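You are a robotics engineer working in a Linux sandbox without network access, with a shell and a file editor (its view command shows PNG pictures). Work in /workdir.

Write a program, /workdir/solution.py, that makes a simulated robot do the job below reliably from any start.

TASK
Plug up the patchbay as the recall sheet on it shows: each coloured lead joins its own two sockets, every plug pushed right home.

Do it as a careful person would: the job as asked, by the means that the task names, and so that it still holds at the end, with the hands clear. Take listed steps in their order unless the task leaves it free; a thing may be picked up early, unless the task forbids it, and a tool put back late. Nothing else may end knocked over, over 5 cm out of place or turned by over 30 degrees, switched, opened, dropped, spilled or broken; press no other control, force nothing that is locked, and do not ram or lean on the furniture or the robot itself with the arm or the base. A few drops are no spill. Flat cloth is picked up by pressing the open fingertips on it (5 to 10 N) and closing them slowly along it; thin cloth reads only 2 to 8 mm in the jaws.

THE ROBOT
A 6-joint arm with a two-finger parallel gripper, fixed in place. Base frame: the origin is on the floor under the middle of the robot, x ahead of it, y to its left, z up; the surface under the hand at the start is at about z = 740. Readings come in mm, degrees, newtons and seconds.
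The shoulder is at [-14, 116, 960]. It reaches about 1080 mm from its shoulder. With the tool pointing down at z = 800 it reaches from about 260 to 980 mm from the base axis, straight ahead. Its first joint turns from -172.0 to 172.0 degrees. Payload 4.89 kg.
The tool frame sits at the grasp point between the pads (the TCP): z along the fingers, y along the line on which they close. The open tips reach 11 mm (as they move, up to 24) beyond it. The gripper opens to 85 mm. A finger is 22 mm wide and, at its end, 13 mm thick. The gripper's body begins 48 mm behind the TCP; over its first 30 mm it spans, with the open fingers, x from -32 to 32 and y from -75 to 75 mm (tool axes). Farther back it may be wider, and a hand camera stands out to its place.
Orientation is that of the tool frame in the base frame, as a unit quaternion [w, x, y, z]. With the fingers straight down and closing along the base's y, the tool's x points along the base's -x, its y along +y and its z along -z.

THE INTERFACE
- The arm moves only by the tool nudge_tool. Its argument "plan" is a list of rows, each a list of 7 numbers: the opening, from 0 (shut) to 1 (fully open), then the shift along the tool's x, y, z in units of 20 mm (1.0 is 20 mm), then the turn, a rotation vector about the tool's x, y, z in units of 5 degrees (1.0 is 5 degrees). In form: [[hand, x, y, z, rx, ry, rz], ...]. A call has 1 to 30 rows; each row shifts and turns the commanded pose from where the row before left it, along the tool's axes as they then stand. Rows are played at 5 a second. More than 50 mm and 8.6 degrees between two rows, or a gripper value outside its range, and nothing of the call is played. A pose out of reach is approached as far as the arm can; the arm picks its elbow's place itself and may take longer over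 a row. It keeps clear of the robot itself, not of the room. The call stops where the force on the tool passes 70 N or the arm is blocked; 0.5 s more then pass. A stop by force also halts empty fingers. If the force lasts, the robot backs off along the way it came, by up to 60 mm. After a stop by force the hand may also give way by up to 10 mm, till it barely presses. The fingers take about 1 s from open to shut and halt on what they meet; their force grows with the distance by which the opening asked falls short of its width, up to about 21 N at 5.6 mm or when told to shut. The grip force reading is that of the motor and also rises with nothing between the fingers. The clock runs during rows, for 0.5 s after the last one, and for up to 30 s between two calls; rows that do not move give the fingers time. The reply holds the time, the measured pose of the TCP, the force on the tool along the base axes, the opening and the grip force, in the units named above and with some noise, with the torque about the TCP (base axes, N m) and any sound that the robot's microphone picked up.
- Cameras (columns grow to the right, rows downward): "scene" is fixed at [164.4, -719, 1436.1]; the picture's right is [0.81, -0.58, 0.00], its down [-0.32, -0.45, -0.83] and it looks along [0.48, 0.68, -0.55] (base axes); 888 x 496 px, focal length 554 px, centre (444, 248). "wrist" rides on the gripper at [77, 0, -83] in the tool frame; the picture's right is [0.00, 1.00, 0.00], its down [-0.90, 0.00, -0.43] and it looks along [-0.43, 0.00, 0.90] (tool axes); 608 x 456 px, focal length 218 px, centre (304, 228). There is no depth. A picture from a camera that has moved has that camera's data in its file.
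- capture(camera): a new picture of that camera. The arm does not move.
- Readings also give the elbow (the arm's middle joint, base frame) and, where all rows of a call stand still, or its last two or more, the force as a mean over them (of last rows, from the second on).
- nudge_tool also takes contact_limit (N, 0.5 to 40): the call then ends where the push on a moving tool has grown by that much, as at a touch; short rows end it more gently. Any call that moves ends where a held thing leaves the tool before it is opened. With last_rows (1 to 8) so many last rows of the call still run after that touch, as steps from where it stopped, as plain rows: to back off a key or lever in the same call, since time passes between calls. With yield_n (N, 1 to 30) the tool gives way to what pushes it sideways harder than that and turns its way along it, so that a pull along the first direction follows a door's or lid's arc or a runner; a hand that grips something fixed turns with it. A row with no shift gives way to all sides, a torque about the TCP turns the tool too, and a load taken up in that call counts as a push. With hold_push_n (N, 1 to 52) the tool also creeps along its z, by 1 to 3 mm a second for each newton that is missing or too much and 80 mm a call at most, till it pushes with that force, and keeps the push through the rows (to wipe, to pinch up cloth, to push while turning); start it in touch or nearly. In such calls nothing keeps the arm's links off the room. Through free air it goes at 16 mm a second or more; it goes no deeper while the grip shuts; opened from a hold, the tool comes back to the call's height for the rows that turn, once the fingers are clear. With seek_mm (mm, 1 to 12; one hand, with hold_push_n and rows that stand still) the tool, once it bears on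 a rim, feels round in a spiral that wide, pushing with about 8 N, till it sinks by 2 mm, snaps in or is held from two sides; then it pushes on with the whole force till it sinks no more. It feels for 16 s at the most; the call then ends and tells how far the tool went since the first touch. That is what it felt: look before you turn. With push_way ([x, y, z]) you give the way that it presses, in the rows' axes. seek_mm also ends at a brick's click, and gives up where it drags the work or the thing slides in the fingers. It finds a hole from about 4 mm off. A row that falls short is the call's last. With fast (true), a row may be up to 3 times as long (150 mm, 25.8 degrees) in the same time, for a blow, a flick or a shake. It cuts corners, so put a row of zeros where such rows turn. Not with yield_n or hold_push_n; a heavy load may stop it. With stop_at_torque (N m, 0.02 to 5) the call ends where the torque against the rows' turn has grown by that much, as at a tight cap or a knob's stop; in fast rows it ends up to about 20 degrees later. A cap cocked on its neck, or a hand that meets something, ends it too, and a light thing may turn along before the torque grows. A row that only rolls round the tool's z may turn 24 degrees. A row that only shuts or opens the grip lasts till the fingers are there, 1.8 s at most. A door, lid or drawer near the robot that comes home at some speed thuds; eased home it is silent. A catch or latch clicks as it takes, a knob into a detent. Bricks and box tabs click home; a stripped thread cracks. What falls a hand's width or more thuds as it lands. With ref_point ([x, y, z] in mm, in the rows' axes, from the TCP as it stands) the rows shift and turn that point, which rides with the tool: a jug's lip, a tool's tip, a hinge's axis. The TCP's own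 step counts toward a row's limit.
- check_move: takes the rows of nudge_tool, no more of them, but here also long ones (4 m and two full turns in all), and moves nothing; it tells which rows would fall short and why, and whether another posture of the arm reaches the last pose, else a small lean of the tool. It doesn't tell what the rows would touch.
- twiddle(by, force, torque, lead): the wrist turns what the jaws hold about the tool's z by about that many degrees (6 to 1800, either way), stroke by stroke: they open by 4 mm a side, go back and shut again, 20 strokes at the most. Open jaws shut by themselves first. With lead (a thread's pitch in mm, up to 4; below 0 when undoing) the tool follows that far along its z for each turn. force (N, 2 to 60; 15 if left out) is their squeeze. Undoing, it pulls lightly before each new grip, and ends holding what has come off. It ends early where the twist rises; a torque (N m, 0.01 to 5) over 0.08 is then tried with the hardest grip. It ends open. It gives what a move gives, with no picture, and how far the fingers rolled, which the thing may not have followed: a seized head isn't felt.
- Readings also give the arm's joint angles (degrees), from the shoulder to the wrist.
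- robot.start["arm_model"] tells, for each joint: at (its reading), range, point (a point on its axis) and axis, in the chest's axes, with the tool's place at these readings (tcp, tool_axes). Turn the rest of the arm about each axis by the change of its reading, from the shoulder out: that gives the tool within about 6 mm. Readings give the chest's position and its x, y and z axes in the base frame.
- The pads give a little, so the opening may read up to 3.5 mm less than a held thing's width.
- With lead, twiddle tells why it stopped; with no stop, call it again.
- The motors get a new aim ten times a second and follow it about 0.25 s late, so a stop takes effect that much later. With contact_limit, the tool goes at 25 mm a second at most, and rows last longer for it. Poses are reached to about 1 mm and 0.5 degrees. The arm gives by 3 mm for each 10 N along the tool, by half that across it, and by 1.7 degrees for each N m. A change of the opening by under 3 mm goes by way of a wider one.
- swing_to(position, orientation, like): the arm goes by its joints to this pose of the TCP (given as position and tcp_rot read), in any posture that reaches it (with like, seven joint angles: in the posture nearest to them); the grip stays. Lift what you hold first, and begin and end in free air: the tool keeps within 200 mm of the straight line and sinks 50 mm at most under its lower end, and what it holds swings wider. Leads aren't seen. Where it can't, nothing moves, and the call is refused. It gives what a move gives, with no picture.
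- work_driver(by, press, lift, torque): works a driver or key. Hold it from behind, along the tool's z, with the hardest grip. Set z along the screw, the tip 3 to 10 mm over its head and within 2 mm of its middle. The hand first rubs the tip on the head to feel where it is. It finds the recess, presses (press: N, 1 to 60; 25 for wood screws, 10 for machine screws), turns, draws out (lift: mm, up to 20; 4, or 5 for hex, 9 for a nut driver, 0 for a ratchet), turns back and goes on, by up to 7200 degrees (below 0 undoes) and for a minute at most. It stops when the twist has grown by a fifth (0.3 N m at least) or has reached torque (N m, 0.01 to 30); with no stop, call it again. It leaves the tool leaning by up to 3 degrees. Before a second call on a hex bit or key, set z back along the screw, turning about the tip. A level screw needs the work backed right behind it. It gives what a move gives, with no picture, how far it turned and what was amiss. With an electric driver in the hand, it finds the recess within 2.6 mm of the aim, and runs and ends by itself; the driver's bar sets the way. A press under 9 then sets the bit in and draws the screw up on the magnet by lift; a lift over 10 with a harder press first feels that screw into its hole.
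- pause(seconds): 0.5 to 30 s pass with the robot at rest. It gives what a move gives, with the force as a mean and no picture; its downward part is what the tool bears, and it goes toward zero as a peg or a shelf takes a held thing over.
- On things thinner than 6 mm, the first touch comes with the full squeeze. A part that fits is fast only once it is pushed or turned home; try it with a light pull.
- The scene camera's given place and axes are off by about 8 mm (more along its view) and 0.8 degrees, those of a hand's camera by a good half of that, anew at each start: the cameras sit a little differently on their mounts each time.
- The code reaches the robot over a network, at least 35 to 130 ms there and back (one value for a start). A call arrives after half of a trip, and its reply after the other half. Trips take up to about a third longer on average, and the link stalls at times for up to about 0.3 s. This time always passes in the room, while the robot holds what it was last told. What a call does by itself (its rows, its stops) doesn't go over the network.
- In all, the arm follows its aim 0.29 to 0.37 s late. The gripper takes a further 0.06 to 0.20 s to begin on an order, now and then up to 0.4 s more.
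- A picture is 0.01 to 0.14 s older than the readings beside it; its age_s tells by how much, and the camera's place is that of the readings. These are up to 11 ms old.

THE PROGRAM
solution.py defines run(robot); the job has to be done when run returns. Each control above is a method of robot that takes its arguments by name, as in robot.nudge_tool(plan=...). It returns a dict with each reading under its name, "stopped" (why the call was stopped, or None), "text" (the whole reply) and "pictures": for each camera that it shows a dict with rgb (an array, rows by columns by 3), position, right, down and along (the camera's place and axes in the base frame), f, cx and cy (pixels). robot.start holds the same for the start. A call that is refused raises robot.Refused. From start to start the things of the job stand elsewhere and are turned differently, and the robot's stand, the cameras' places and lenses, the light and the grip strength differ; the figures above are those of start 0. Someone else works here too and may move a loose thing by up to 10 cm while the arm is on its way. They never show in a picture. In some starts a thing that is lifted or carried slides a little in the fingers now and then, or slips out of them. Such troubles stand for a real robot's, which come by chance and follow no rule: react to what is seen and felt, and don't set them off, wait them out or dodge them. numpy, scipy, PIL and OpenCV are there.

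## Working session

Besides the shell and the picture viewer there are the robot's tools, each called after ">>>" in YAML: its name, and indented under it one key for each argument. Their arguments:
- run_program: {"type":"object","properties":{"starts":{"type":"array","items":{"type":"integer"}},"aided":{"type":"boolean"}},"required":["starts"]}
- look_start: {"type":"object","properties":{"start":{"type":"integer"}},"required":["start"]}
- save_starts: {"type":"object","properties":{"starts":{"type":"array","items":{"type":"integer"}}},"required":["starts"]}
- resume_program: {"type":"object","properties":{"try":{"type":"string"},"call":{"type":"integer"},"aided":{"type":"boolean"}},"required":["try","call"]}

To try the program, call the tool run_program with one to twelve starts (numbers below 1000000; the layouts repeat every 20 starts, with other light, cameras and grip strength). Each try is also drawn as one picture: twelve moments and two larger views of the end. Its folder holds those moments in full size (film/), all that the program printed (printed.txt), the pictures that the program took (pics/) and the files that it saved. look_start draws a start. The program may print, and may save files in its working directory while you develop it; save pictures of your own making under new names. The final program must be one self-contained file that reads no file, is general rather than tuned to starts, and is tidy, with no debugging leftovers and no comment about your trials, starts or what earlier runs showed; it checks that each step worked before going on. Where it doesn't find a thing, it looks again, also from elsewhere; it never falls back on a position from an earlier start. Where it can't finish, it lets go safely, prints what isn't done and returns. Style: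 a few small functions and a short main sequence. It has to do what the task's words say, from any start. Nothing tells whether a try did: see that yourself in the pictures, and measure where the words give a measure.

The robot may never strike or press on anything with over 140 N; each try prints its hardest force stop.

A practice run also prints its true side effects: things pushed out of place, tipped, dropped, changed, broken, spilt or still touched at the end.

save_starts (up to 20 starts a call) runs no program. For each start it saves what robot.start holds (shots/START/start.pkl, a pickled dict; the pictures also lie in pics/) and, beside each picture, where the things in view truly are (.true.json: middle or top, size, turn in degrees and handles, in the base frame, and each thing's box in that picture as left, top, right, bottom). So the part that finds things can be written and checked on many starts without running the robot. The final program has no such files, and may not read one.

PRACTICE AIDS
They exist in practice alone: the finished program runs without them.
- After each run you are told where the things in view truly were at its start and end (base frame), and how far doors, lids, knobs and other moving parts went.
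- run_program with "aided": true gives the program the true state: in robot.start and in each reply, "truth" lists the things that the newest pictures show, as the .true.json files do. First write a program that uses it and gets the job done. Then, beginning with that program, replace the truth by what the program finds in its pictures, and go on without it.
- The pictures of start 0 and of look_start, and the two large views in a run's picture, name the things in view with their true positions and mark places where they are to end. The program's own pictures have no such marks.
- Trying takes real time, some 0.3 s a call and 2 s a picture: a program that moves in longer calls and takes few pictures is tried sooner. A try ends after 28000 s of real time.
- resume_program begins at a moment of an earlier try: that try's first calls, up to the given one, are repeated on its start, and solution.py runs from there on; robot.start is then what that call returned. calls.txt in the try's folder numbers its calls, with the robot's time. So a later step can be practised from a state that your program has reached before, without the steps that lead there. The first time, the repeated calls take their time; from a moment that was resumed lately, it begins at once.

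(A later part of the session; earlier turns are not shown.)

View /workdir/tmp/a.png

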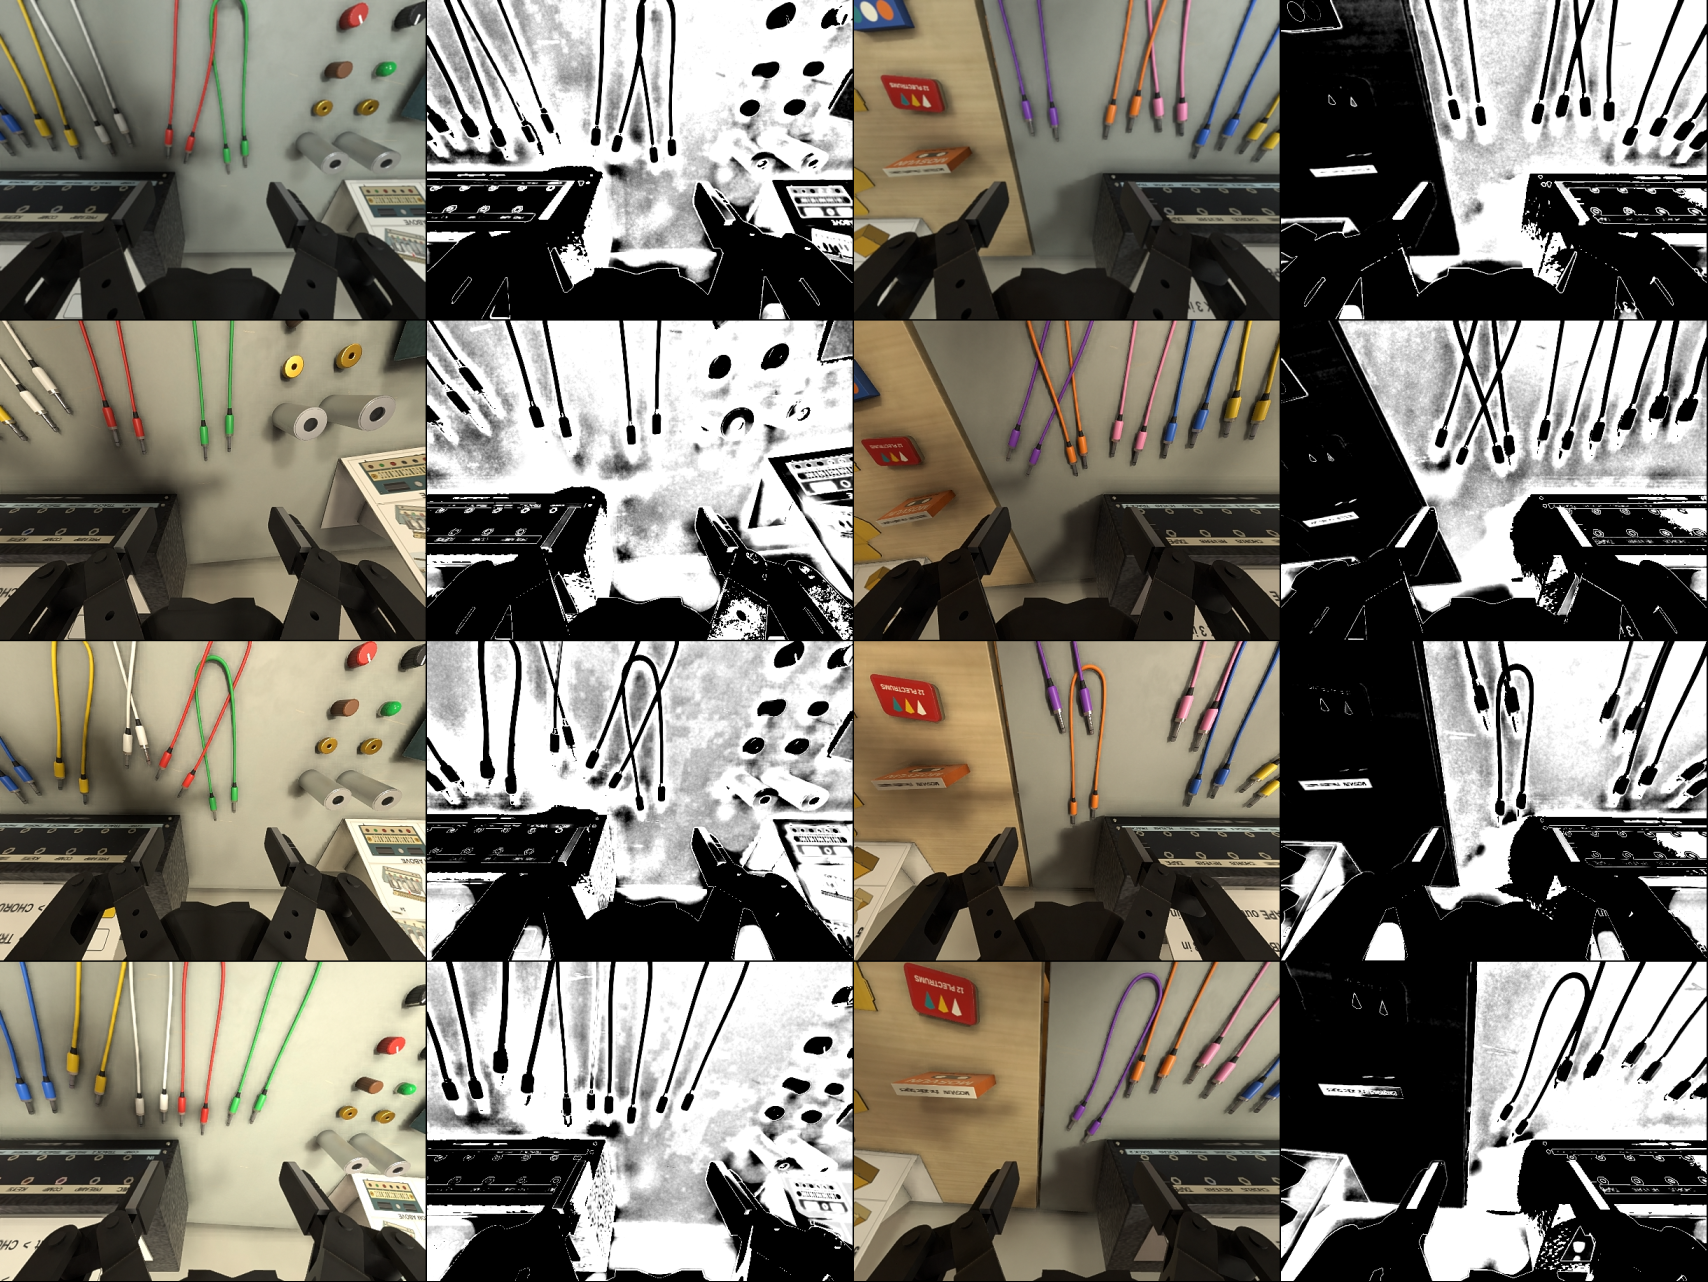

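```bash
cd /workdir; cat src/a_geo.py
```

```text
from functools import cache

import cv2
import numpy as np
from scipy import ndimage
from scipy.optimize import least_squares, linear_sum_assignment
from scipy.spatial.transform import Rotation

UP = np.array([0.0, 0.0, 1.0])

# The patchbay, in mm: two staggered rows of eight sockets, each row beside a light label strip.
PITCH, ROW_GAP, LOW_ROW = 52.0, 50.0, 62.5
SOCKETS = np.array([[0.0, PITCH * (3.75 - i - 0.5 * low), LOW_ROW + ROW_GAP * (1 - low)]
                    for low in (0, 1) for i in range(8)])


def turn(axis, degrees):
    return Rotation.from_euler(axis, degrees, degrees=True).as_matrix()


def tool_rot(yaw, tilt):
    """The tool heading `yaw`, its fingers swung forward from straight down by `tilt`."""
    return turn("z", yaw) @ turn("y", -tilt) @ np.diag([-1.0, 1.0, -1.0])


class View:
    """A picture with its camera; `mount` corrects the camera's given place and axes."""

    def __init__(self, picture, mount=np.zeros(6)):
        self.picture, self.rgb, self.f = picture, picture["rgb"], picture["f"]
        axes = np.column_stack([picture[k] for k in ("right", "down", "along")])
        self.eye = picture["position"] + axes @ mount[:3]
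        self.axes = axes @ Rotation.from_rotvec(mount[3:], degrees=True).as_matrix()
        self.centre = np.array([picture["cx"], picture["cy"]]) - 0.5
        self.yaw = np.degrees(np.arctan2(-axes[0, 0], axes[1, 0]))

    def pixel(self, points):
        q = (points - self.eye) @ self.axes
        return self.centre + self.f * q[..., :2] / np.maximum(q[..., 2:], 1e-3)

    def sample(self, image, points):
        uv = self.pixel(points).astype(np.float32)
        return cv2.remap(image, uv[..., 0], uv[..., 1], cv2.INTER_LINEAR)

    def grey(self):
        return self.rgb.astype(np.float32).mean(axis=2)


class Rack:
    """The rack's frame: origin on the table under the middle of the sockets, x into the panel."""

    def __init__(self, pose):
        self.pose, self.origin, self.yaw = np.array(pose), np.array(pose[:3]), pose[3]
        self.axes = turn("z", self.yaw)
        self.inward, self.table = self.axes[:, 0], pose[2]

    def at(self, local):
        return self.origin + np.asarray(local, float) @ self.axes.T

    def local(self, point):
        return (point - self.origin) @ self.axes


def spot_rack(view, table):
    """Search the table for the two light strips on the dark panel; gives the rack and its contrast."""
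    along = np.linspace(-215, 215, 15)
    strips = (LOW_ROW - 14.6, LOW_ROW + ROW_GAP + 14.6)
    light = [(y, z) for y in np.r_[along, [-218, 218] * 3] for z in strips]
    dark = [(y, z) for y in along for z in (30, 75, 100, 142)] + [(y, z) for y in [-229, 229] * 3 for z in strips]
    y, z = np.array(light + dark).T
    grey = cv2.GaussianBlur(view.grey(), (0, 0), 0.7)

    def best(xs, ys, yaws):
        found = []
        for yaw in yaws:
            places = np.stack(np.meshgrid(xs, ys, [table]), -1).reshape(-1, 1, 3)
            seen = np.minimum(view.sample(grey, places + np.column_stack([0 * y, y, z]) @ turn("z", yaw).T), 130)
            score = seen[:, :len(light)].mean(1) - seen[:, len(light):].mean(1)
            found.append((score.max(), *places[score.argmax(), 0], yaw))
        return max(found)

    _, x0, y0, _, yaw = best(np.arange(450, 1100, 8), np.arange(-450, 451, 15), np.arange(-30, 31, 3))
    near = np.arange(-20, 21)
    score, *pose = best(x0 + near, y0 + 2 * near, yaw + near[::2] / 5)
    return Rack(pose), score


def nut_pattern(step):
    """A socket's hexagonal nut with its dark hole, and the part of it that is compared."""
    y, z = np.meshgrid(*[np.arange(-8, 8.01, step)] * 2)
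    flats = np.max([abs(y * np.cos(a) + z * np.sin(a)) for a in np.radians([30, 90, 150])], axis=0)
    nut = cv2.GaussianBlur(((flats < 6.4) & (np.hypot(y, z) > 3.5)).astype(np.float32), (0, 0), 0.5 / step)
    return nut, ((abs(z) < 5.5) & (abs(y) < 8)).astype(np.float32)


def find_nuts(view, rack, reach):
    """The pixels of the empty sockets seen within `reach` mm of where the rack has them."""
    step, grey, found = 0.25, np.sqrt(view.grey()), {}
    nut, mask = nut_pattern(step)
    y, z = np.meshgrid(*[np.arange(-8 - reach, 8.01 + reach, step)] * 2)
    for i, socket in enumerate(SOCKETS):
        points = rack.at(socket + np.stack([0 * y, y, z], -1))
        fit = cv2.matchTemplate(view.sample(grey, points), nut, cv2.TM_CCOEFF_NORMED, mask=mask)
        fit = np.nan_to_num(fit, posinf=0, neginf=0)
        row, col = np.unravel_index(fit.argmax(), fit.shape)
        if fit.max() > 0.75 and 0 < min(row, col) and max(row, col) < len(fit) - 1:
            found[i] = view.pixel(points[row + len(nut) // 2, col + len(nut) // 2])
    return found


def calibrate(pictures, rack, mount, doubt=(500, 500, 500, 100, 25, 25, 25, 3, 3, 3)):
    """Fit the rack's pose and the hand camera's mount to the sockets in these pictures; counts those seen."""
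    x = guess = np.r_[rack.pose, mount]
    for reach in (10, 4):
        nuts = [find_nuts(View(p, x[4:]), Rack(x[:4]), reach) for p in pictures]

        def misses(x):
            places = Rack(x[:4]).at(SOCKETS)
            off = [View(p, x[4:]).pixel(places[list(n)]) - list(n.values()) for p, n in zip(pictures, nuts) if n]
            return np.concatenate([*map(np.ravel, off), (x - guess) / doubt])

        x = least_squares(misses, x, loss="soft_l1", f_scale=0.3).x
    return Rack(x[:4]), x[4:], min(map(len, nuts))
```

```bash
cd /workdir; cat src/b_see.py; cat src/c_arm.py
```

```text
# The leads' hues and how far they may stray, in degrees; the white lead has none.
HUES = {"red": (1, 14), "orange": (24, 14), "yellow": (47, 14), "green": (134, 22), "blue": (223, 20),
        "purple": (270, 20), "pink": (328, 21)}
COLOURS = [*HUES, "white"]

# A plug along its axis, in mm from the middle of its coloured barrel.
BOOT_END, BARREL_END, BARREL_FRONT, COLLAR, TIP, RADIUS = -24.5, -15.1, 14.8, 19.0, 49.0, 7.0


def hue_and_chroma(rgb):
    hsv = cv2.cvtColor(rgb.astype(np.float32), cv2.COLOR_RGB2HSV)
    return hsv[..., 0], hsv[..., 1] * hsv[..., 2], hsv[..., 2]


def hue_gap(hue, colour):
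    return abs((hue - HUES[colour][0] + 180) % 360 - 180)


def read_sheet(view, rack):
    """The sheet's diagram as {colour: (lower socket, upper socket)}, and the white balance of its paper."""
    y, up = np.meshgrid(np.arange(230.0, -231, -1), np.arange(300.0, 140, -1))
    flat = view.sample(view.rgb, rack.at(np.stack([18 + 0.353 * up, y, 150 + 0.935 * up], -1)))
    paper = np.median(flat.reshape(-1, 3), axis=0)
    hue, chroma, _ = hue_and_chroma(cv2.blur(flat * (paper.mean() / paper), (7, 7)))
    lattices = [(np.repeat([row, row + round(62.5 * size)], 8), np.round(col - SOCKETS[:, 1] * size * 48 / 52).astype(int))
                for row in range(30, 85) for col in range(215, 246) for size in (0.96, 0.98, 1, 1.02, 1.04)]
    dots = max(lattices, key=lambda lattice: chroma[lattice].sum())
    tinted = chroma[dots] > 0.2 * paper.mean()
    cost = np.array([np.where(tinted, hue_gap(hue[dots], c), 90) for c in HUES] + [90.0 * tinted])
    upper, lower = (linear_sum_assignment(cost[:, row:row + 8])[1] + row for row in (0, 8))
    if max(cost[range(8), upper].max(), cost[range(8), lower].max()) > 18:
        return None, None
    return {c: (int(lower[i]), int(upper[i])) for i, c in enumerate(COLOURS)}, paper.mean() / paper


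class Paint:
    """How strongly each pixel of a view shows each lead's colour."""

    def __init__(self, view, balance):
        self.view, rgb = view, cv2.GaussianBlur(view.rgb * balance, (0, 0), 0.6)
        _, chroma, value = hue_and_chroma(rgb)
        grey = np.median(rgb[(chroma < 0.12 * value) & (value > 50)], axis=0)
        self.hue, self.chroma, self.value = hue_and_chroma(rgb * grey.mean() / grey)
        self.around = cv2.medianBlur(np.uint8(np.clip(self.value, 0, 255)), 51).astype(np.float32) + 1
        self.dark = np.clip(2.2 - 3 * self.value / self.around, 0, 1)
        self.grey = grey.mean()

    def strength(self, colour):
        if colour == "white":
            return np.maximum(self.value - 2.5 * self.chroma, 0)
        return self.chroma * np.clip((HUES[colour][1] - hue_gap(self.hue, colour)) / 6, 0, 1)

    def mask(self, colour):
        if colour == "white":
            return np.clip((self.strength(colour) / self.around - 0.95) / 0.15, 0, 1) * np.clip(self.value / 25 - 3, 0, 1)
        vivid = 0.17 if colour == "pink" else 0.3
        return np.clip((self.strength(colour) / (self.value + 20) - vivid) / 0.1, 0, 1)

    def bare(self, but=None):
        """Where nothing but the grey table shows, or the lead of that colour."""
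        tinted = np.clip((self.chroma / (self.value + 20) - 0.15) / 0.1, 0, 1)
        bare = (1 - np.maximum(tinted, self.mask("white"))) * (self.value > 0.3 * self.grey)
        return (np.maximum(bare, cv2.dilate(self.mask(but), np.ones((5, 5)))) if but else bare).astype(np.float32)


class Plug:
    """A plug's pose: the middle of its barrel, and the yaw and rise of its axis in degrees."""

    def __init__(self, colour, pose, score=0.0):
        self.colour, self.pose, self.score = colour, np.array(pose, float), score
        self.middle, (self.yaw, self.rise) = self.pose[:3], self.pose[3:]
        yaw, rise = np.radians(self.pose[3:])
        self.axis = np.array([np.cos(yaw) * np.cos(rise), np.sin(yaw) * np.cos(rise), np.sin(rise)])
        self.side = np.array([-np.sin(yaw), np.cos(yaw), 0])

    def axes(self):
        return turn("z", self.yaw) @ turn("y", -self.rise)

    def moved(self, rot, shift):
        x, y, z = rot @ self.axis
        angles = np.degrees([np.arctan2(y, x), np.arcsin(z)])
        return Plug(self.colour, [*(rot @ self.middle + shift), *angles], self.score)


def skin(middle, axis, eye, spots):
    """Points on plugs, given as (along the axis, radius, angle from the side that faces the eye)."""
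    middle, axis = middle[..., None, :], axis[..., None, :]
    across = np.cross(axis, eye - middle)
    across /= np.linalg.norm(across, axis=-1, keepdims=True)
    along, radius, angle = spots.T[..., None]
    angle = np.radians(angle)
    return middle + along * axis + radius * (np.cos(angle) * np.cross(across, axis) + np.sin(angle) * across)


BARREL_SPOTS = [(s, RADIUS, a) for s in (-10, -5, 0, 5, 10, 13) for a in (-40, 0, 40)]
BOOT_SPOTS = [(s, 3.5, a) for s in (-22, -20, -18) for a in (-15, 15)]
CABLE_SPOTS = [(s, 2.5, 0) for s in (-29, -32, -35)]
BARE_SPOTS = [(s, 10, a) for s in (-8, 0, 8) for a in (-90, 90)] + [(17.5, RADIUS, 0), (26, 3, 0), (32, 3, 0), (40, 3, 0)]
LOOK_SPOTS = [BARREL_SPOTS, BOOT_SPOTS, CABLE_SPOTS, BARE_SPOTS]


def likeness(paint, mask, middles, axes):
    """From 0 to 1, how much the picture looks like a plug of the mask's colour at each pose."""
    view = paint.view
    barrel, boot, cable, bare = (
        view.sample(image, skin(middles, axes, view.eye, np.array(spots, float))).mean(-1)
        for image, spots in zip((mask, paint.dark * (1 - mask), mask, mask), LOOK_SPOTS))
    return barrel * (0.3 + 0.7 * boot) * (0.7 + 0.3 * cable) * (1 - 0.9 * bare)


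def find_plugs(paint, colour, height):
    """The plugs of this colour that lie about level at this height, the likeliest first."""
    view, mask = paint.view, paint.mask(colour)
    x, y = np.meshgrid(np.arange(-120, 260, 1.5), np.arange(-330, 330, 1.5))
    ground = np.array([*view.eye[:2], height]) + np.stack([x, y, 0 * x], -1) @ turn("z", view.yaw).T
    thick = cv2.blur(view.sample(mask, ground), (7, 7))
    middles = ground[(thick > 0.7) & (np.linalg.norm(ground - view.eye, axis=-1) < 1.9 * (view.eye[2] - height))]
    middles = middles[::len(middles) // 2500 + 1]
    if not len(middles):
        return []
    yaws = np.arange(-180, 180, 8)
    scores = np.array([likeness(paint, mask, middles, turn("z", yaw)[:, 0]) for yaw in yaws])
    plugs = []
    while scores.max() > 0.4 and len(plugs) < 4:
        k, i = np.unravel_index(scores.argmax(), scores.shape)
        plugs.append(Plug(colour, [*middles[i], yaws[k], 0], scores.max()))
        scores[:, np.linalg.norm(middles - middles[i], axis=1) < 12] = 0
    return plugs


# Points on the edges of a plug's colour, as for skin(), each with its way out along and across the axis.
EDGES = np.array([(s, RADIUS, a, 0, 1) for s in np.linspace(-11, 13, 9) for a in (-90, 90)]
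                 + [(BARREL_FRONT, RADIUS, a, 1, 0) for a in np.linspace(-40, 40, 7)]
                 + [(BARREL_END, 4.2, a, -1, 0) for a in np.linspace(-30, 30, 5)]
                 + [(BOOT_END, 2.6, a, 1, 0) for a in (-20, 0, 20)])


def outline(plug, eye):
    """The edge points of a plug as seen from `eye`, and points 1 mm outside of these."""
    graze = np.degrees(np.arccos(RADIUS / max(np.linalg.norm(np.cross(plug.axis, eye - plug.middle)), 20)))
    inside = np.column_stack([EDGES[:, :2], np.clip(EDGES[:, 2], -graze, graze)])
    outside = inside + np.pad(EDGES[:, 3:], ((0, 0), (0, 1)))
    return skin(plug.middle, plug.axis, eye, inside), skin(plug.middle, plug.axis, eye, outside)


def find_edges(paint, strength, plug, reach):
    """For each outline point: the nearby pixel where the colour ends, the way out there, and whether it is sharp."""
    inner, outer = (paint.view.pixel(p) for p in outline(plug, paint.view.eye))
    scale = paint.view.f / np.linalg.norm(plug.middle - paint.view.eye)
    way = (outer - inner) / np.linalg.norm(outer - inner, axis=1, keepdims=True)
    steps = np.arange(-reach * scale - 1, reach * scale + 1, 0.1)
    line = inner[:, None] + steps[:, None] * way[:, None]
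    profile = ndimage.map_coordinates(strength, [line[..., 1], line[..., 0]], order=1)
    fall = -ndimage.gaussian_filter1d(profile, 6, order=1, mode="nearest")
    best = (fall * np.exp(-0.5 * (steps / (reach * scale)) ** 2)).argmax(1)
    for _ in range(8):
        best = np.clip(best + np.sign(np.gradient(fall, axis=1)[range(len(best)), best]).astype(int), 0, len(steps) - 1)
    sharp = (fall[range(len(best)), best] > 0.006 * profile.max(1) + 0.1) & (best > 3) & (best < len(steps) - 4)
    bleed = 0.07 if plug.colour == "white" else 0.28
    return inner + (steps[best, None] + bleed) * way, way, sharp


def fit_plug(paints, guess, doubt, sides=True):
    """Fit a plug's outline to the views, trusting the guess within `doubt`; its score is the share that fits."""
    plug, strengths = guess, [p.strength(guess.colour) for p in paints]
    used = np.tile(sides | (EDGES[:, 3] != 0), len(paints))
    for reach in (5, 2.5, 1.5):
        edges = [find_edges(p, s, plug, reach) for p, s in zip(paints, strengths)]
        sharp = np.concatenate([e[2] for e in edges]) & used

        def misses(pose):
            off = [((p.view.pixel(outline(Plug(None, pose), p.view.eye)[0]) - at) * way).sum(1)
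                   for p, (at, way, _) in zip(paints, edges)]
            return np.r_[np.concatenate(off)[sharp], 0.5 * (pose - guess.pose) / doubt]

        fit = least_squares(misses, plug.pose, loss="cauchy", f_scale=0.4 * reach, x_scale=doubt, max_nfev=25)
        plug = Plug(guess.colour, fit.x, (abs(fit.fun[:-5]) < 0.8).sum() / used.sum())
    return plug


class Arm:
    """The arm's latest readings, and straight moves of the TCP in the base frame."""

    def __init__(self, robot):
        self.robot, self.opening = robot, 85.0
        self.note(robot.start)

    def note(self, reply):
        w, x, y, z = reply["tcp_rot"]
        self.reply, self.width = reply, reply["grip_width"]
        self.pos, self.rot = np.array(reply["position"]), Rotation.from_quat([x, y, z, w]).as_matrix()
        self.force = np.array(reply["ft_force"])
        return reply

    def follow(self, poses, step=30.0, still=0, **options):
        """Go straight from pose to pose in rows of at most `step` mm; False if the robot stopped the move."""
        rows, pos, rot = [], self.pos, self.rot
        for next_pos, next_rot in poses:
            twist = Rotation.from_matrix(rot.T @ next_rot).as_rotvec(degrees=True)
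            shift = rot.T @ (next_pos - pos)
            count = int(np.ceil(max(np.linalg.norm(shift) / step, np.linalg.norm(twist) / 7, 1)))
            for i in range(count):
                along = Rotation.from_rotvec(-twist * i / count, degrees=True).apply(shift)
                rows.append([self.opening / 85, *(along / count / 20).tolist(), *(twist / count / 5).tolist()])
            pos, rot = next_pos, next_rot
        rows += [[self.opening / 85, 0, 0, 0, 0, 0, 0]] * still
        return not any(self.note(self.robot.nudge_tool(plan=rows[i:i + 30], **options))["stopped"]
                       for i in range(0, len(rows), 30))

    def move(self, pos, rot=None, **options):
        return self.follow([(pos, self.rot if rot is None else rot)], **options)

    def settle(self, pos, rot):
        """Go to a pose and correct what the readings still show amiss."""
        for _ in range(4):
            self.move(pos, rot, step=10, still=1)
            if np.linalg.norm(self.pos - pos) < 0.6:
                break

    def grip(self, opening):
        self.opening = opening
        self.move(self.pos, still=1)

    def picture(self):
        return self.robot.capture(camera="wrist")["pictures"]["wrist"]
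```

```bash
cd /workdir; cat src/d_job.py; echo ------; cat src/dev.py; echo -----; cat tmp/main.py; echo ------; cat tmp/hand.py; echo -----; cat tmp/load.py; ls; ls runs
```

```text
TILT = 20.0
NOMINAL_GRIP = Plug(None, [5.0, 0, -20.5, 0, 0])


def hand_pose(grip, plug):
    """The TCP's pose that puts a plug, held as in `grip`, at the pose of `plug`."""
    level = plug.axes() @ grip.axes().T
    return plug.middle - level @ grip.middle, level @ tool_rot(0, TILT)


class Job:
    def __init__(self, robot):
        self.arm, self.plugged, self.last_seen = Arm(robot), {}, {}

    def look(self):
        return Paint(View(self.arm.picture(), self.mount), self.balance)

    def survey(self):
        arm = self.arm
        arm.move(np.array([450, 0, 1020.0]), tool_rot(0, 45), step=45, still=1)
        far = arm.picture()
        rack = calibrate([far], spot_rack(View(far), 740)[0], np.zeros(6))[0]
        arm.move(rack.at([-120, 0, 415]), tool_rot(rack.yaw, 65), step=45, still=1)
        sheet, pictures = arm.picture(), []
        for x, y, z, yaw, tilt in [(-110, 0, 200, 0, 62), (-90, -60, 170, 35, 45), (-90, 60, 170, -35, 45), (-60, 0, 160, 0, 25)]:
            arm.move(rack.at([x, y, z]), tool_rot(rack.yaw + yaw, tilt), step=45, still=2)
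            pictures.append(arm.picture())
        self.rack, self.mount, counts, miss = calibrate(pictures, rack, np.zeros(6))
        self.patch, self.balance = read_sheet(View(sheet, self.mount), self.rack)
        log("rack", self.rack.pose, self.mount, counts, miss)

    def seated(self, colour, socket, out=0.0):
        return Plug(colour, [*self.rack.at(SOCKETS[socket] - [COLLAR + out, 0, 0]), self.rack.yaw, 0])

    def loose_plugs(self, paint, colour):
        taken = [paint.view.pixel(self.seated(c, s).middle) for s, c in self.plugged.items() if c == colour]
        found = []
        for height in (RADIUS, 35, 65):
            for plug in find_plugs(paint, colour, self.rack.table + height):
                pixel = paint.view.pixel(plug.middle)
                if plug.score > 0.6 and all(np.linalg.norm(pixel - t) > 12 for t in taken):
                    found.append(plug)
                    taken.append(pixel)
        return sorted(found, key=lambda p: -p.score)

    def search(self, colour, socket):
        rack, arm = self.rack, self.arm
        fresh = colour not in self.plugged.values()
        y0 = self.last_seen.get(colour, 1.6 * SOCKETS[socket, 1])
        for x, y in sorted([(x, y) for x in (-110, -250) for y in (-440, -330, -220, -110, 0, 110, 220, 330)],
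                           key=lambda s: abs(s[1] - y0) - s[0]):
            arm.move(rack.at([x, y, 200]), tool_rot(rack.yaw, 5), step=40, still=1)
            paint = self.look()
            plugs = self.loose_plugs(paint, colour)
            log("search", colour, (x, y), [(rack.local(p.middle).round(), p.yaw, round(p.score, 2)) for p in plugs])
            if len(plugs) >= 1 + fresh:
                plugs = plugs[:1 + fresh]
                self.last_seen[colour] = np.mean([rack.local(p.middle)[1] for p in plugs])
                return paint, min(plugs, key=lambda p: abs(rack.local(p.middle)[1] - SOCKETS[socket, 1]))
        return None, None

    def pick(self, paint, plug):
        arm, rack = self.arm, self.rack
        pos, rot = hand_pose(NOMINAL_GRIP, plug)
        arm.opening = 26
        arm.move(np.r_[pos[:2], rack.table + 165], rot, still=1)
        above = self.look()
        again = [p for p in self.loose_plugs(above, plug.colour) if np.linalg.norm(p.middle - plug.middle) < 25]
        log("hover", [(rack.local(p.middle).round(), p.yaw, round(p.score, 2)) for p in again])
        plug = fit_plug([paint, above], plug, np.array([10, 10, 10, 15, 8.0]))
        log("fit", rack.local(plug.middle), plug.pose[3:], plug.score)
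        pos, rot = hand_pose(NOMINAL_GRIP, plug)
        arm.move(pos + 25 * UP, rot, step=15, still=1)
        near = self.look()
        plug = fit_plug([above, near], plug, np.array([5, 5, 3, 10, 4.0]))
        log("fit2", rack.local(plug.middle), plug.pose[3:], plug.score, truth(plug))
        pos, rot = hand_pose(NOMINAL_GRIP, plug)
        arm.move(pos + 14 * UP, rot)
        free = arm.move(pos - 2.5 * UP, rot, step=2, contact_limit=3)
        log("down", free, arm.pos - pos, arm.force)
        arm.move(arm.pos + 1.0 * UP)
        arm.grip(0)
        log("shut", arm.width, arm.pos - pos, arm.force)
        level = arm.rot @ tool_rot(0, TILT).T
        grip = plug.moved(level.T, -level.T @ arm.pos)
        return Plug(plug.colour, grip.pose * [1, 0, 1, 0, 1])

    def see_grip(self, grip):
        arm = self.arm
        level = arm.rot @ tool_rot(0, TILT).T
        plug = fit_plug([self.look()], grip.moved(level, arm.pos), np.array([3, 3, 3, 4, 8.0]), (3, 2, 1))
        seen = plug.moved(level.T, -level.T @ arm.pos)
        log("grip", grip.pose, seen.pose, round(plug.score, 2), arm.width, truth(plug))
        return seen

    def carry(self, grip, socket):
        arm, rack = self.arm, self.rack
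        pos, rot = hand_pose(grip, self.seated(grip.colour, socket, 50))
        lift = (145 if socket < 8 or any(s < 8 for s in self.plugged) else 90) + rack.table + 20
        ok = [arm.move(np.r_[arm.pos[:2], lift], step=12)]
        log("lifted", arm.force, arm.width)
        ok.append(arm.move(np.r_[pos[:2], lift], rot, step=15))
        log("carried", arm.force, arm.width)
        arm.move(*hand_pose(grip, self.seated(grip.colour, socket, 42)), step=12, still=1)

    def insert(self, grip, socket):
        arm, rack = self.arm, self.rack
        grip = self.see_grip(grip)
        arm.settle(*hand_pose(grip, self.seated(grip.colour, socket, 34)))
        home, rot = hand_pose(grip, self.seated(grip.colour, socket))
        free = arm.move(home - 20 * rack.inward, rot, step=1.5, contact_limit=8)
        log("enter", free, rack.axes.T @ (arm.pos - home), arm.force)
        if not free and rack.inward @ (arm.pos - home) < -25:
            return False
        arm.move(arm.pos + (rack.inward @ (home - arm.pos) + 6) * rack.inward, step=1.5, contact_limit=16, still=2)
        log("push", rack.axes.T @ (arm.pos - home), arm.force, arm.reply.get("heard"), arm.reply["stopped"])
        return True

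    def release(self):
        arm = self.arm
        arm.grip(24)
        arm.move(arm.pos - 30 * arm.rot[:, 2], step=15)
        arm.move(np.r_[arm.pos[:2] - 15 * self.rack.inward[:2], self.rack.table + 185], step=25)

    def plug_in(self, colour, socket):
        log("==", colour, socket)
        paint, plug = self.search(colour, socket)
        if plug is None:
            return False
        grip = self.pick(paint, plug)
        if not 12 < self.arm.width < 16:
            self.release()
            return False
        self.carry(grip, socket)
        done = self.insert(grip, socket)
        if not done:
            self.arm.move(self.arm.pos - 40 * self.rack.inward)
        self.release()
        if done:
            self.plugged[socket] = colour
            self.last_seen[colour] = (self.last_seen[colour] + SOCKETS[socket, 1]) / 2
        return done
------


import pickle, time, sys
np.set_printoptions(precision=1, suppress=True, linewidth=200)
T0 = time.time()
LOG = open("log.txt", "w")
DEV = {"truth": None, "n": 0, "calls": 0, "t": 0}
def log(*a):
    print("[%d %.0f %.0f]" % (DEV["calls"], DEV["t"], time.time()-T0), *[("%.2f" % x if isinstance(x, float) else x) for x in a], file=LOG, flush=True)
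def truth(plug):
    best = None
    for t in DEV["truth"] or []:
        if t["name"] == plug.colour + " jack plug":
            d = plug.middle + 12 * plug.axis - t["centre"]
            if np.linalg.norm(d) < 20:
                best = "T err %s yaw %.1f tilt %s" % (plug.axes().T @ d, (plug.yaw - t.get("yaw", 0)) % 180 - 90, t.get("tilt"))
    return best
class Spy:
    def __init__(s, robot):
        s.r = robot; s.start = robot.start; s.Refused = robot.Refused
    def __getattr__(s, name):
        f = getattr(s.r, name)
        def g(**k):
            r = f(**k); DEV["calls"] += 1; DEV["t"] = r.get("t", DEV["t"])
            if name == "capture":
                DEV["truth"] = r.get("truth")
            if "heard" in r.get("text", ""):
                log("   HEARD", r.get("heard"))
            return r
        return g
def scene(job):
    job.arm.robot.capture(camera="scene")
-----
def top(job,y,tag):
    job.arm.move(job.rack.at([-200,y,260]),tool_rot(job.rack.yaw,5),step=45,still=1)
    p=job.look(); cv2.imwrite(tag+'.png',p.view.rgb[:,:,::-1]); return p
def fetch(job,c,y,tag):
    p=top(job,y,tag); pl=job.loose_plugs(p,c)
    log(tag,[(job.rack.local(q.middle).round(),float(q.yaw)) for q in pl]); return p,pl
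def shot(job,tag):
    r=job.arm.robot.capture(camera='scene'); cv2.imwrite(tag+'.png',r['pictures']['scene']['rgb'][:,:,::-1])
    log(tag,job.rack.local(job.arm.pos),[(job.rack.local(np.array(t['centre'])).round(),t.get('yaw'),t.get('tilt')) for t in r['truth'] if t['name']=='green jack plug'])
def rolled(job,g,socket,roll):
    arm,rack=job.arm,job.rack
    def at(out):
        t=job.seated(g.colour,socket,out); pos,rot=hand_pose(g,t); Q=Rotation.from_rotvec(t.axis*roll,degrees=True).as_matrix()
        return t.middle+Q@(pos-t.middle),Q@rot
    arm.move(np.r_[arm.pos[:2],rack.table+170],step=20)
    pos,rot=at(55); arm.move(pos+rack.at([0,-15,90])-rack.origin,rot,step=20); arm.move(pos,rot,step=15); arm.settle(*at(35)); job.look()
    ok=arm.move(*at(20),step=1.5,contact_limit=8); log('enter',ok,arm.pos-at(0)[0],arm.force)
    ok=arm.move(*at(-5),step=1.5,contact_limit=16,still=2); log('rolled',ok,arm.pos-at(0)[0],arm.force); cv2.imwrite('e.png',job.look().view.rgb[:,:,::-1]); shot(job,'roll')
    arm.grip(20); log('open',arm.force,arm.width); arm.move(arm.pos-30*arm.rot[:,2],step=15); arm.move(arm.pos+90*UP)
def run(robot):
    job = Job(Spy(robot)); arm=job.arm
    job.survey(); rack=job.rack
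    p,pl=fetch(job,'white',130,'a')
    g=job.pick(p,min(pl,key=lambda q:q.middle[1])); job.carry(g,2); job.see_grip=lambda g:g; job.insert(g,2); job.release(); job.plugged[2]='white'
    p,pl=fetch(job,'red',240,'b'); g=job.pick(p,min(pl,key=lambda q:q.middle[1])); rolled(job,g,10,30); job.plugged[10]='red'
    p,pl=fetch(job,'green',330,'c'); g=job.pick(p,min(pl,key=lambda q:q.middle[1]))
    def pose(x,y,z,yaw): return hand_pose(g,Plug(None,[*rack.at([x,y,z]),rack.yaw+yaw,0]))
    arm.move(arm.pos+200*UP,step=25)
    ys=-100
    for i,(xh,dy,psi) in enumerate([(-100,60,0),(-100,120,0),(-100,60,-45),(-220,150,0),(-100,-150,0),(-100,-150,-90),(-100,-220,0),(-100,0,-90)]):
        arm.move(np.r_[arm.pos[:2]-30*rack.inward[:2],rack.table+480],step=30)
        arm.move(*pose(xh,ys+dy,460,psi),step=25,still=3); shot(job,'h%d'%i)
        arm.follow([pose(-80,ys,160,0),pose(-55,ys,112,0)],step=20,still=1); shot(job,'l%d'%i)
------
import re,json
exec(open('/workdir/src/a_geo.py').read())
exec(open('/workdir/src/b_see.py').read())
np.set_printoptions(precision=1,suppress=True,linewidth=200)
import pickle
st=pickle.load(open('/workdir/shots/0/start.pkl','rb'))
w,x,y,z=st['tcp_rot']; R=Rotation.from_quat([x,y,z,w]).as_matrix(); P=np.array(st['position'])
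p0=st['pictures']['wrist']; L=tool_rot(0,20)@R.T
cam={k:L@np.array(p0[k]) for k in ('right','down','along')}; cam['position']=L@(np.array(p0['position'])-P)
mount=np.array([-2.8,0.3,3.2,-0.3,0.2,-0.2])
cases=[('007',34,'green',[5.6,0,-20.5,0,.5],'true 5.0 -20.3 r1'),('007',61,'red',[5.1,0,-18.9,0,.2],'5.4 -18.7 r-1'),('007',128,'white',[3.3,0,-19.6,0,.1],'2.9 -19.7 r4'),('007',159,'green',[6,0,-21,0,0],'4.9 -20.6 r1'),
('007',233,'yellow',[6.2,0,-19.8,0,-.3],'6.8 -20.1 r1'),('007',263,'pink',[5,0,-20.6,0,0],''),('007',288,'pink',[3.2,0,-19.8,0,0],''),('007',431,'pink',[5.8,0,-20.3,0,0],''),('007',457,'orange',[5.7,0,-19.9,0,0],''),('007',482,'orange',[5.4,0,-20.5,0,0],''),('007',508,'purple',[5.3,0,-19.5,0,0],''),('007',405,'purple',[5.3,0,-20.3,0,0],''),('007',380,'blue',[5.8,0,-24.8,0,0],'rot 38'),('007',355,'blue',[4.4,0,-24.9,0,0],'lost'),
('008',33,'yellow',[5.7,0,-19.6,0,0],'6.0 -19.5 r0'),('008',86,'yellow',[4.1,0,-20.4,0,0],'3.5 -20.8 r1'),('008',116,'pink',[5.1,0,-20,0,0],''),('008',156,'purple',[3.8,0,-20,0,0],'')]
def P_(r,i):
    rgb=cv2.imread('/workdir/runs/%s_start0/pics/%03d_wrist.png'%(r,i))[:,:,::-1].copy()
    return Paint(View({**p0,**cam,'rgb':rgb},mount),np.array([.98,.98,1.05]))
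-----
import pickle,glob,sys,time
exec(open('/workdir/src/a_geo.py').read())
exec(open('/workdir/src/b_see.py').read())
np.set_printoptions(precision=2,suppress=True,linewidth=160)
SV={int(f.split('start')[1].split('/')[0]):pickle.load(open(f,'rb')) for f in sorted(glob.glob('/workdir/runs/00[56]*/survey.pkl'))}
def grid(ims,cols,out='/workdir/tmp/a.png',sc=1):
    H=max(i.shape[0] for i in ims); W=max(i.shape[1] for i in ims)
    ims=[np.pad(i,((0,H-i.shape[0]+2),(0,W-i.shape[1]+2),(0,0))) for i in ims]
    while len(ims)%cols: ims.append(ims[0]*0)
    im=np.vstack([np.hstack(ims[i:i+cols]) for i in range(0,len(ims),cols)])[:,:,::-1]
    cv2.imwrite(out,cv2.resize(im,None,fx=sc,fy=sc,interpolation=cv2.INTER_AREA if sc<1 else cv2.INTER_CUBIC))
base.py
main.py
mont.py
pics
runs
shots
solution.py
src
start0
tmp
002_start1
003_start0
004_start0
005_start9
006_start21
006_start22
006_start23
006_start24
006_start26
006_start27
006_start32
006_start34
006_start36
006_start37
006_start39
007_start0
008_start0
009_start0
009_start21
010_start0
```

View /workdir/start0/pics/000_scene.png

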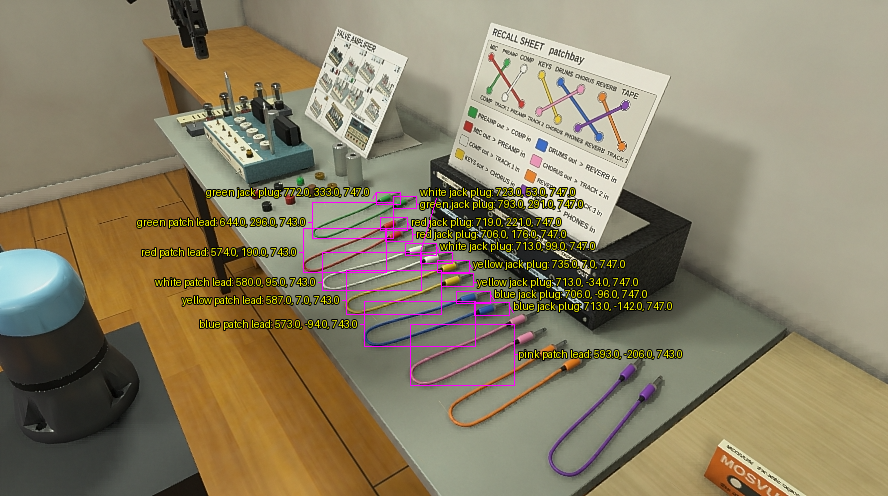

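```bash
cd /workdir; ls runs/007_start0 runs/007_start0/film runs/009_start0 runs/009_start21 runs/010_start0 runs/008_start0 runs/006_start22; ls runs/007_start0/pics | wc -l; cat runs/007_start0/log.txt | head -60; nproc
```

```text
runs/006_start22:
calls.txt
film
film.png
pics
printed.txt
solution.py
survey.pkl

runs/007_start0:
calls.txt
film
film.png
log.txt
pics
printed.txt
solution.py

runs/007_start0/film:
00_0s.png
01_37s.png
02_88s.png
03_124s.png
04_188s.png
05_247s.png
06_358s.png
07_480s.png
08_563s.png
09_635s.png
10_727s.png
11_767s.png

runs/008_start0:
a.png
b.png
c.png
calls.txt
d.png
e.png
f.png
film
film.png
g.png
log.txt
pics
printed.txt
solution.py

runs/009_start0:
a.png
calls.txt
film
film.png
log.txt
pics
printed.txt
solution.py

runs/009_start21:
a.png
calls.txt
film
film.png
log.txt
pics
printed.txt
solution.py

runs/010_start0:
a.png
b.png
c.png
calls.txt
e.png
film
film.png
h0.png
h1.png
h2.png
h3.png
h4.png
h5.png
h6.png
h7.png
l0.png
l1.png
l2.png
l3.png
l4.png
l5.png
l6.png
l7.png
log.txt
pics
printed.txt
roll.png
solution.py
222
[12 20] rack [816.5 -44.1 739.8   1. ] [-2.8  0.2  3.1 -0.4  0.1 -0.2] [16, 16, 16, 15] 0.03
[12 20] == green 8
[14 26] search green (-110, 220) [(array([-50., 378.,   7.]), np.float64(4.0), np.float32(0.96)), (array([-30., 336.,   7.]), np.float64(4.0), np.float32(0.95))]
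[16 28] hover [(array([-31., 335.,   7.]), np.float64(4.0), np.float32(1.0))]
[16 28] fit [-31.  335.4   9. ] [ 6.4 -0.8] 1.00
[18 32] fit2 [-29.8 335.4   6.7] [ 6.6 -1.1] 1.00 T err [-0.1  1.1 -0.7] yaw 0.6 tilt 90
[21 37] down False [-0.3 -0.8 -1.1] [ 0.  -0.1  0.5]
[23 40] shut 13.70 [-0.3 -1.   0.1] [-0.1 -0.   0.1]
[24 42] lifted [-0.2  0.2  0.1] 13.70
[25 46] carried [-0.3  1.6  0.6] 13.70
[27 47] grip [  5.6   0.  -20.5  -0.    0.5] [  3.2   0.9 -18.9   2.    0.6] 0.85 13.70 T err [-1.8  0.9  1.4] yaw 2.2 tilt 91
[29 52] enter True [-20.5   0.5   0. ] [-3.6  5.2  0.2]
[30 56]    HEARD snap
[30 56] push [-0.8  0.3  0.3] [ 0.7  2.9 -0.6] snap stopped in row 18: the force on the tool changed by as much as was asked; the commanded pose now lies on the row's line, as far along as the tool got
[34 61] == red 10
[36 63] search red (-110, 110) [(array([-105.,  267.,    7.]), np.float64(4.0), np.float32(1.0)), (array([-119.,  222.,    7.]), np.float64(4.0), np.float32(1.0))]
[38 66] hover [(array([-118.,  222.,    7.]), np.float64(4.0), np.float32(0.99))]
[38 66] fit [-119.   222.2    8. ] [4.7 0.1] 1.00
[40 69] fit2 [-118.9  222.3    8. ] [4.6 0.4] 1.00 T err [-0.2  1.   0.9] yaw 0.6 tilt 90
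[43 74] down True [-0.6  0.1 -2.2] [-0.5 -0.6  1.7]
[45 77] shut 14.40 [ 0.1 -0.4 -1.6] [-0.  -0.1  0.7]
[46 80] lifted [ 0.7 -0.6 -0.6] 14.40
[47 82] carried [ 0.3 -0.8  0.1] 13.90
[49 84] grip [  5.1   0.  -18.9  -0.    0.2] [  2.9   0.5 -17.5  -1.6  -1.1] 0.97 13.90 T err [-2.5 -0.2  1.2] yaw -1.7 tilt 89
[54 92] enter True [-20.3  -0.8   1. ] [-5.2 -2.7  0.2]
[55 96]    HEARD snap
[55 96] push [-2.   0.   0.9] [-4.  -4.2  1.1] snap stopped in row 18: the force on the tool changed by as much as was asked; the commanded pose now lies on the row's line, as far along as the tool got
[59 102] == red 0
[61 103] search red (-110, 110) [(array([-84., 273.,   7.]), np.float64(44.0), np.float32(0.97))]
[63 107] hover [(array([-83., 273.,   7.]), np.float64(44.0), np.float32(1.0))]
[63 107] fit [-83.6 272.9   8.3] [44.3  1. ] 0.98
[65 110] fit2 [-82.9 273.1   7.3] [44.1  0.7] 0.98 T err [0.8 0.3 0.3] yaw 0.1 tilt 90
[70 117] down False [ 1.  -0.3  8.1] [-0.6  0.   1.1]
[72 120] shut 0.00 [ 1.5 -0.3 11.9] [-0.2 -0.1  4.1]
[75 126] == red 0
[77 128] search red (-110, 220) [(array([-83., 271.,   7.]), np.float64(44.0), np.float32(0.97))]
[79 131] hover [(array([-82., 273.,   7.]), np.float64(44.0), np.float32(1.0))]
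[79 131] fit [-82.1 271.9   7.5] [46.4  1.7] 1.00
[81 134] fit2 [-81.9 271.8   7.3] [45.9  0.6] 0.98 T err [0.7 0.4 0.3] yaw -0.1 tilt 90
[84 140] down False [-0.9 -0.5  7.6] [-0.2  0.2  0.4]
[86 142] shut 9.70 [-1.1  0.6  9.3] [0.  0.  1.1]
[90 147] == white 9
[92 150] search white (-110, 220) [(array([-104.,  101.,    7.]), np.float64(-4.0), np.float32(0.98)), (array([-111.,  148.,    7.]), np.float64(-4.0), np.float32(0.89))]
[94 154] hover [(array([-103.,  102.,    7.]), np.float64(-4.0), np.float32(0.98))]
[94 154] fit [-103.7  101.3    7.3] [-8.9 -0.8] 1.00
[96 159] fit2 [-103.8  101.3    7.2] [-8.5 -0.6] 1.00 T err [-0.3  0.5 -0.1] yaw -0.5 tilt 90
[99 165] down True [ 1.7 -0.9 -1.4] [-0.1  0.2  1.9]
[101 167] shut 14.00 [ 1.6 -0.9 -0.9] [-0.  -0.7  0.9]
[102 170] lifted [0.3 0.  0.1] 14.00
[103 171] carried [-0.2  0.  -0.6] 14.00
[105 173] grip [  3.3   0.  -19.6  -0.    0.1] [  3.1  -0.  -19.5  -2.7   4.4] 0.70 14.00 T err [ 0.2 -1.   0.2] yaw -2.5 tilt 94
[110 181] enter True [-22.   -1.7   0.5] [-1.3 -4.7  0.5]
[111 186]    HEARD snap
[111 186] push [ 0.7 -1.3  0.1] [-17.1  -3.6   1.4] snap None
[115 191] == green 1
[117 193] search green (-110, 220) [(array([-124.,  257.,    7.]), np.float64(60.0), np.float32(0.9))]
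[119 197] hover [(array([-123.,  257.,    7.]), np.float64(60.0), np.float32(0.97))]
[119 197] fit [-123.3  256.7    8.2] [56.9 -2.4] 1.00
[121 200] fit2 [-122.5  257.8    6.3] [56.9 -0.9] 0.95 T err [ 1.3  0.8 -1. ] yaw 0.9 tilt 90
[126 209] down False [-0.6  0.8 -0.5] [0.5 0.1 0.9]
2
```

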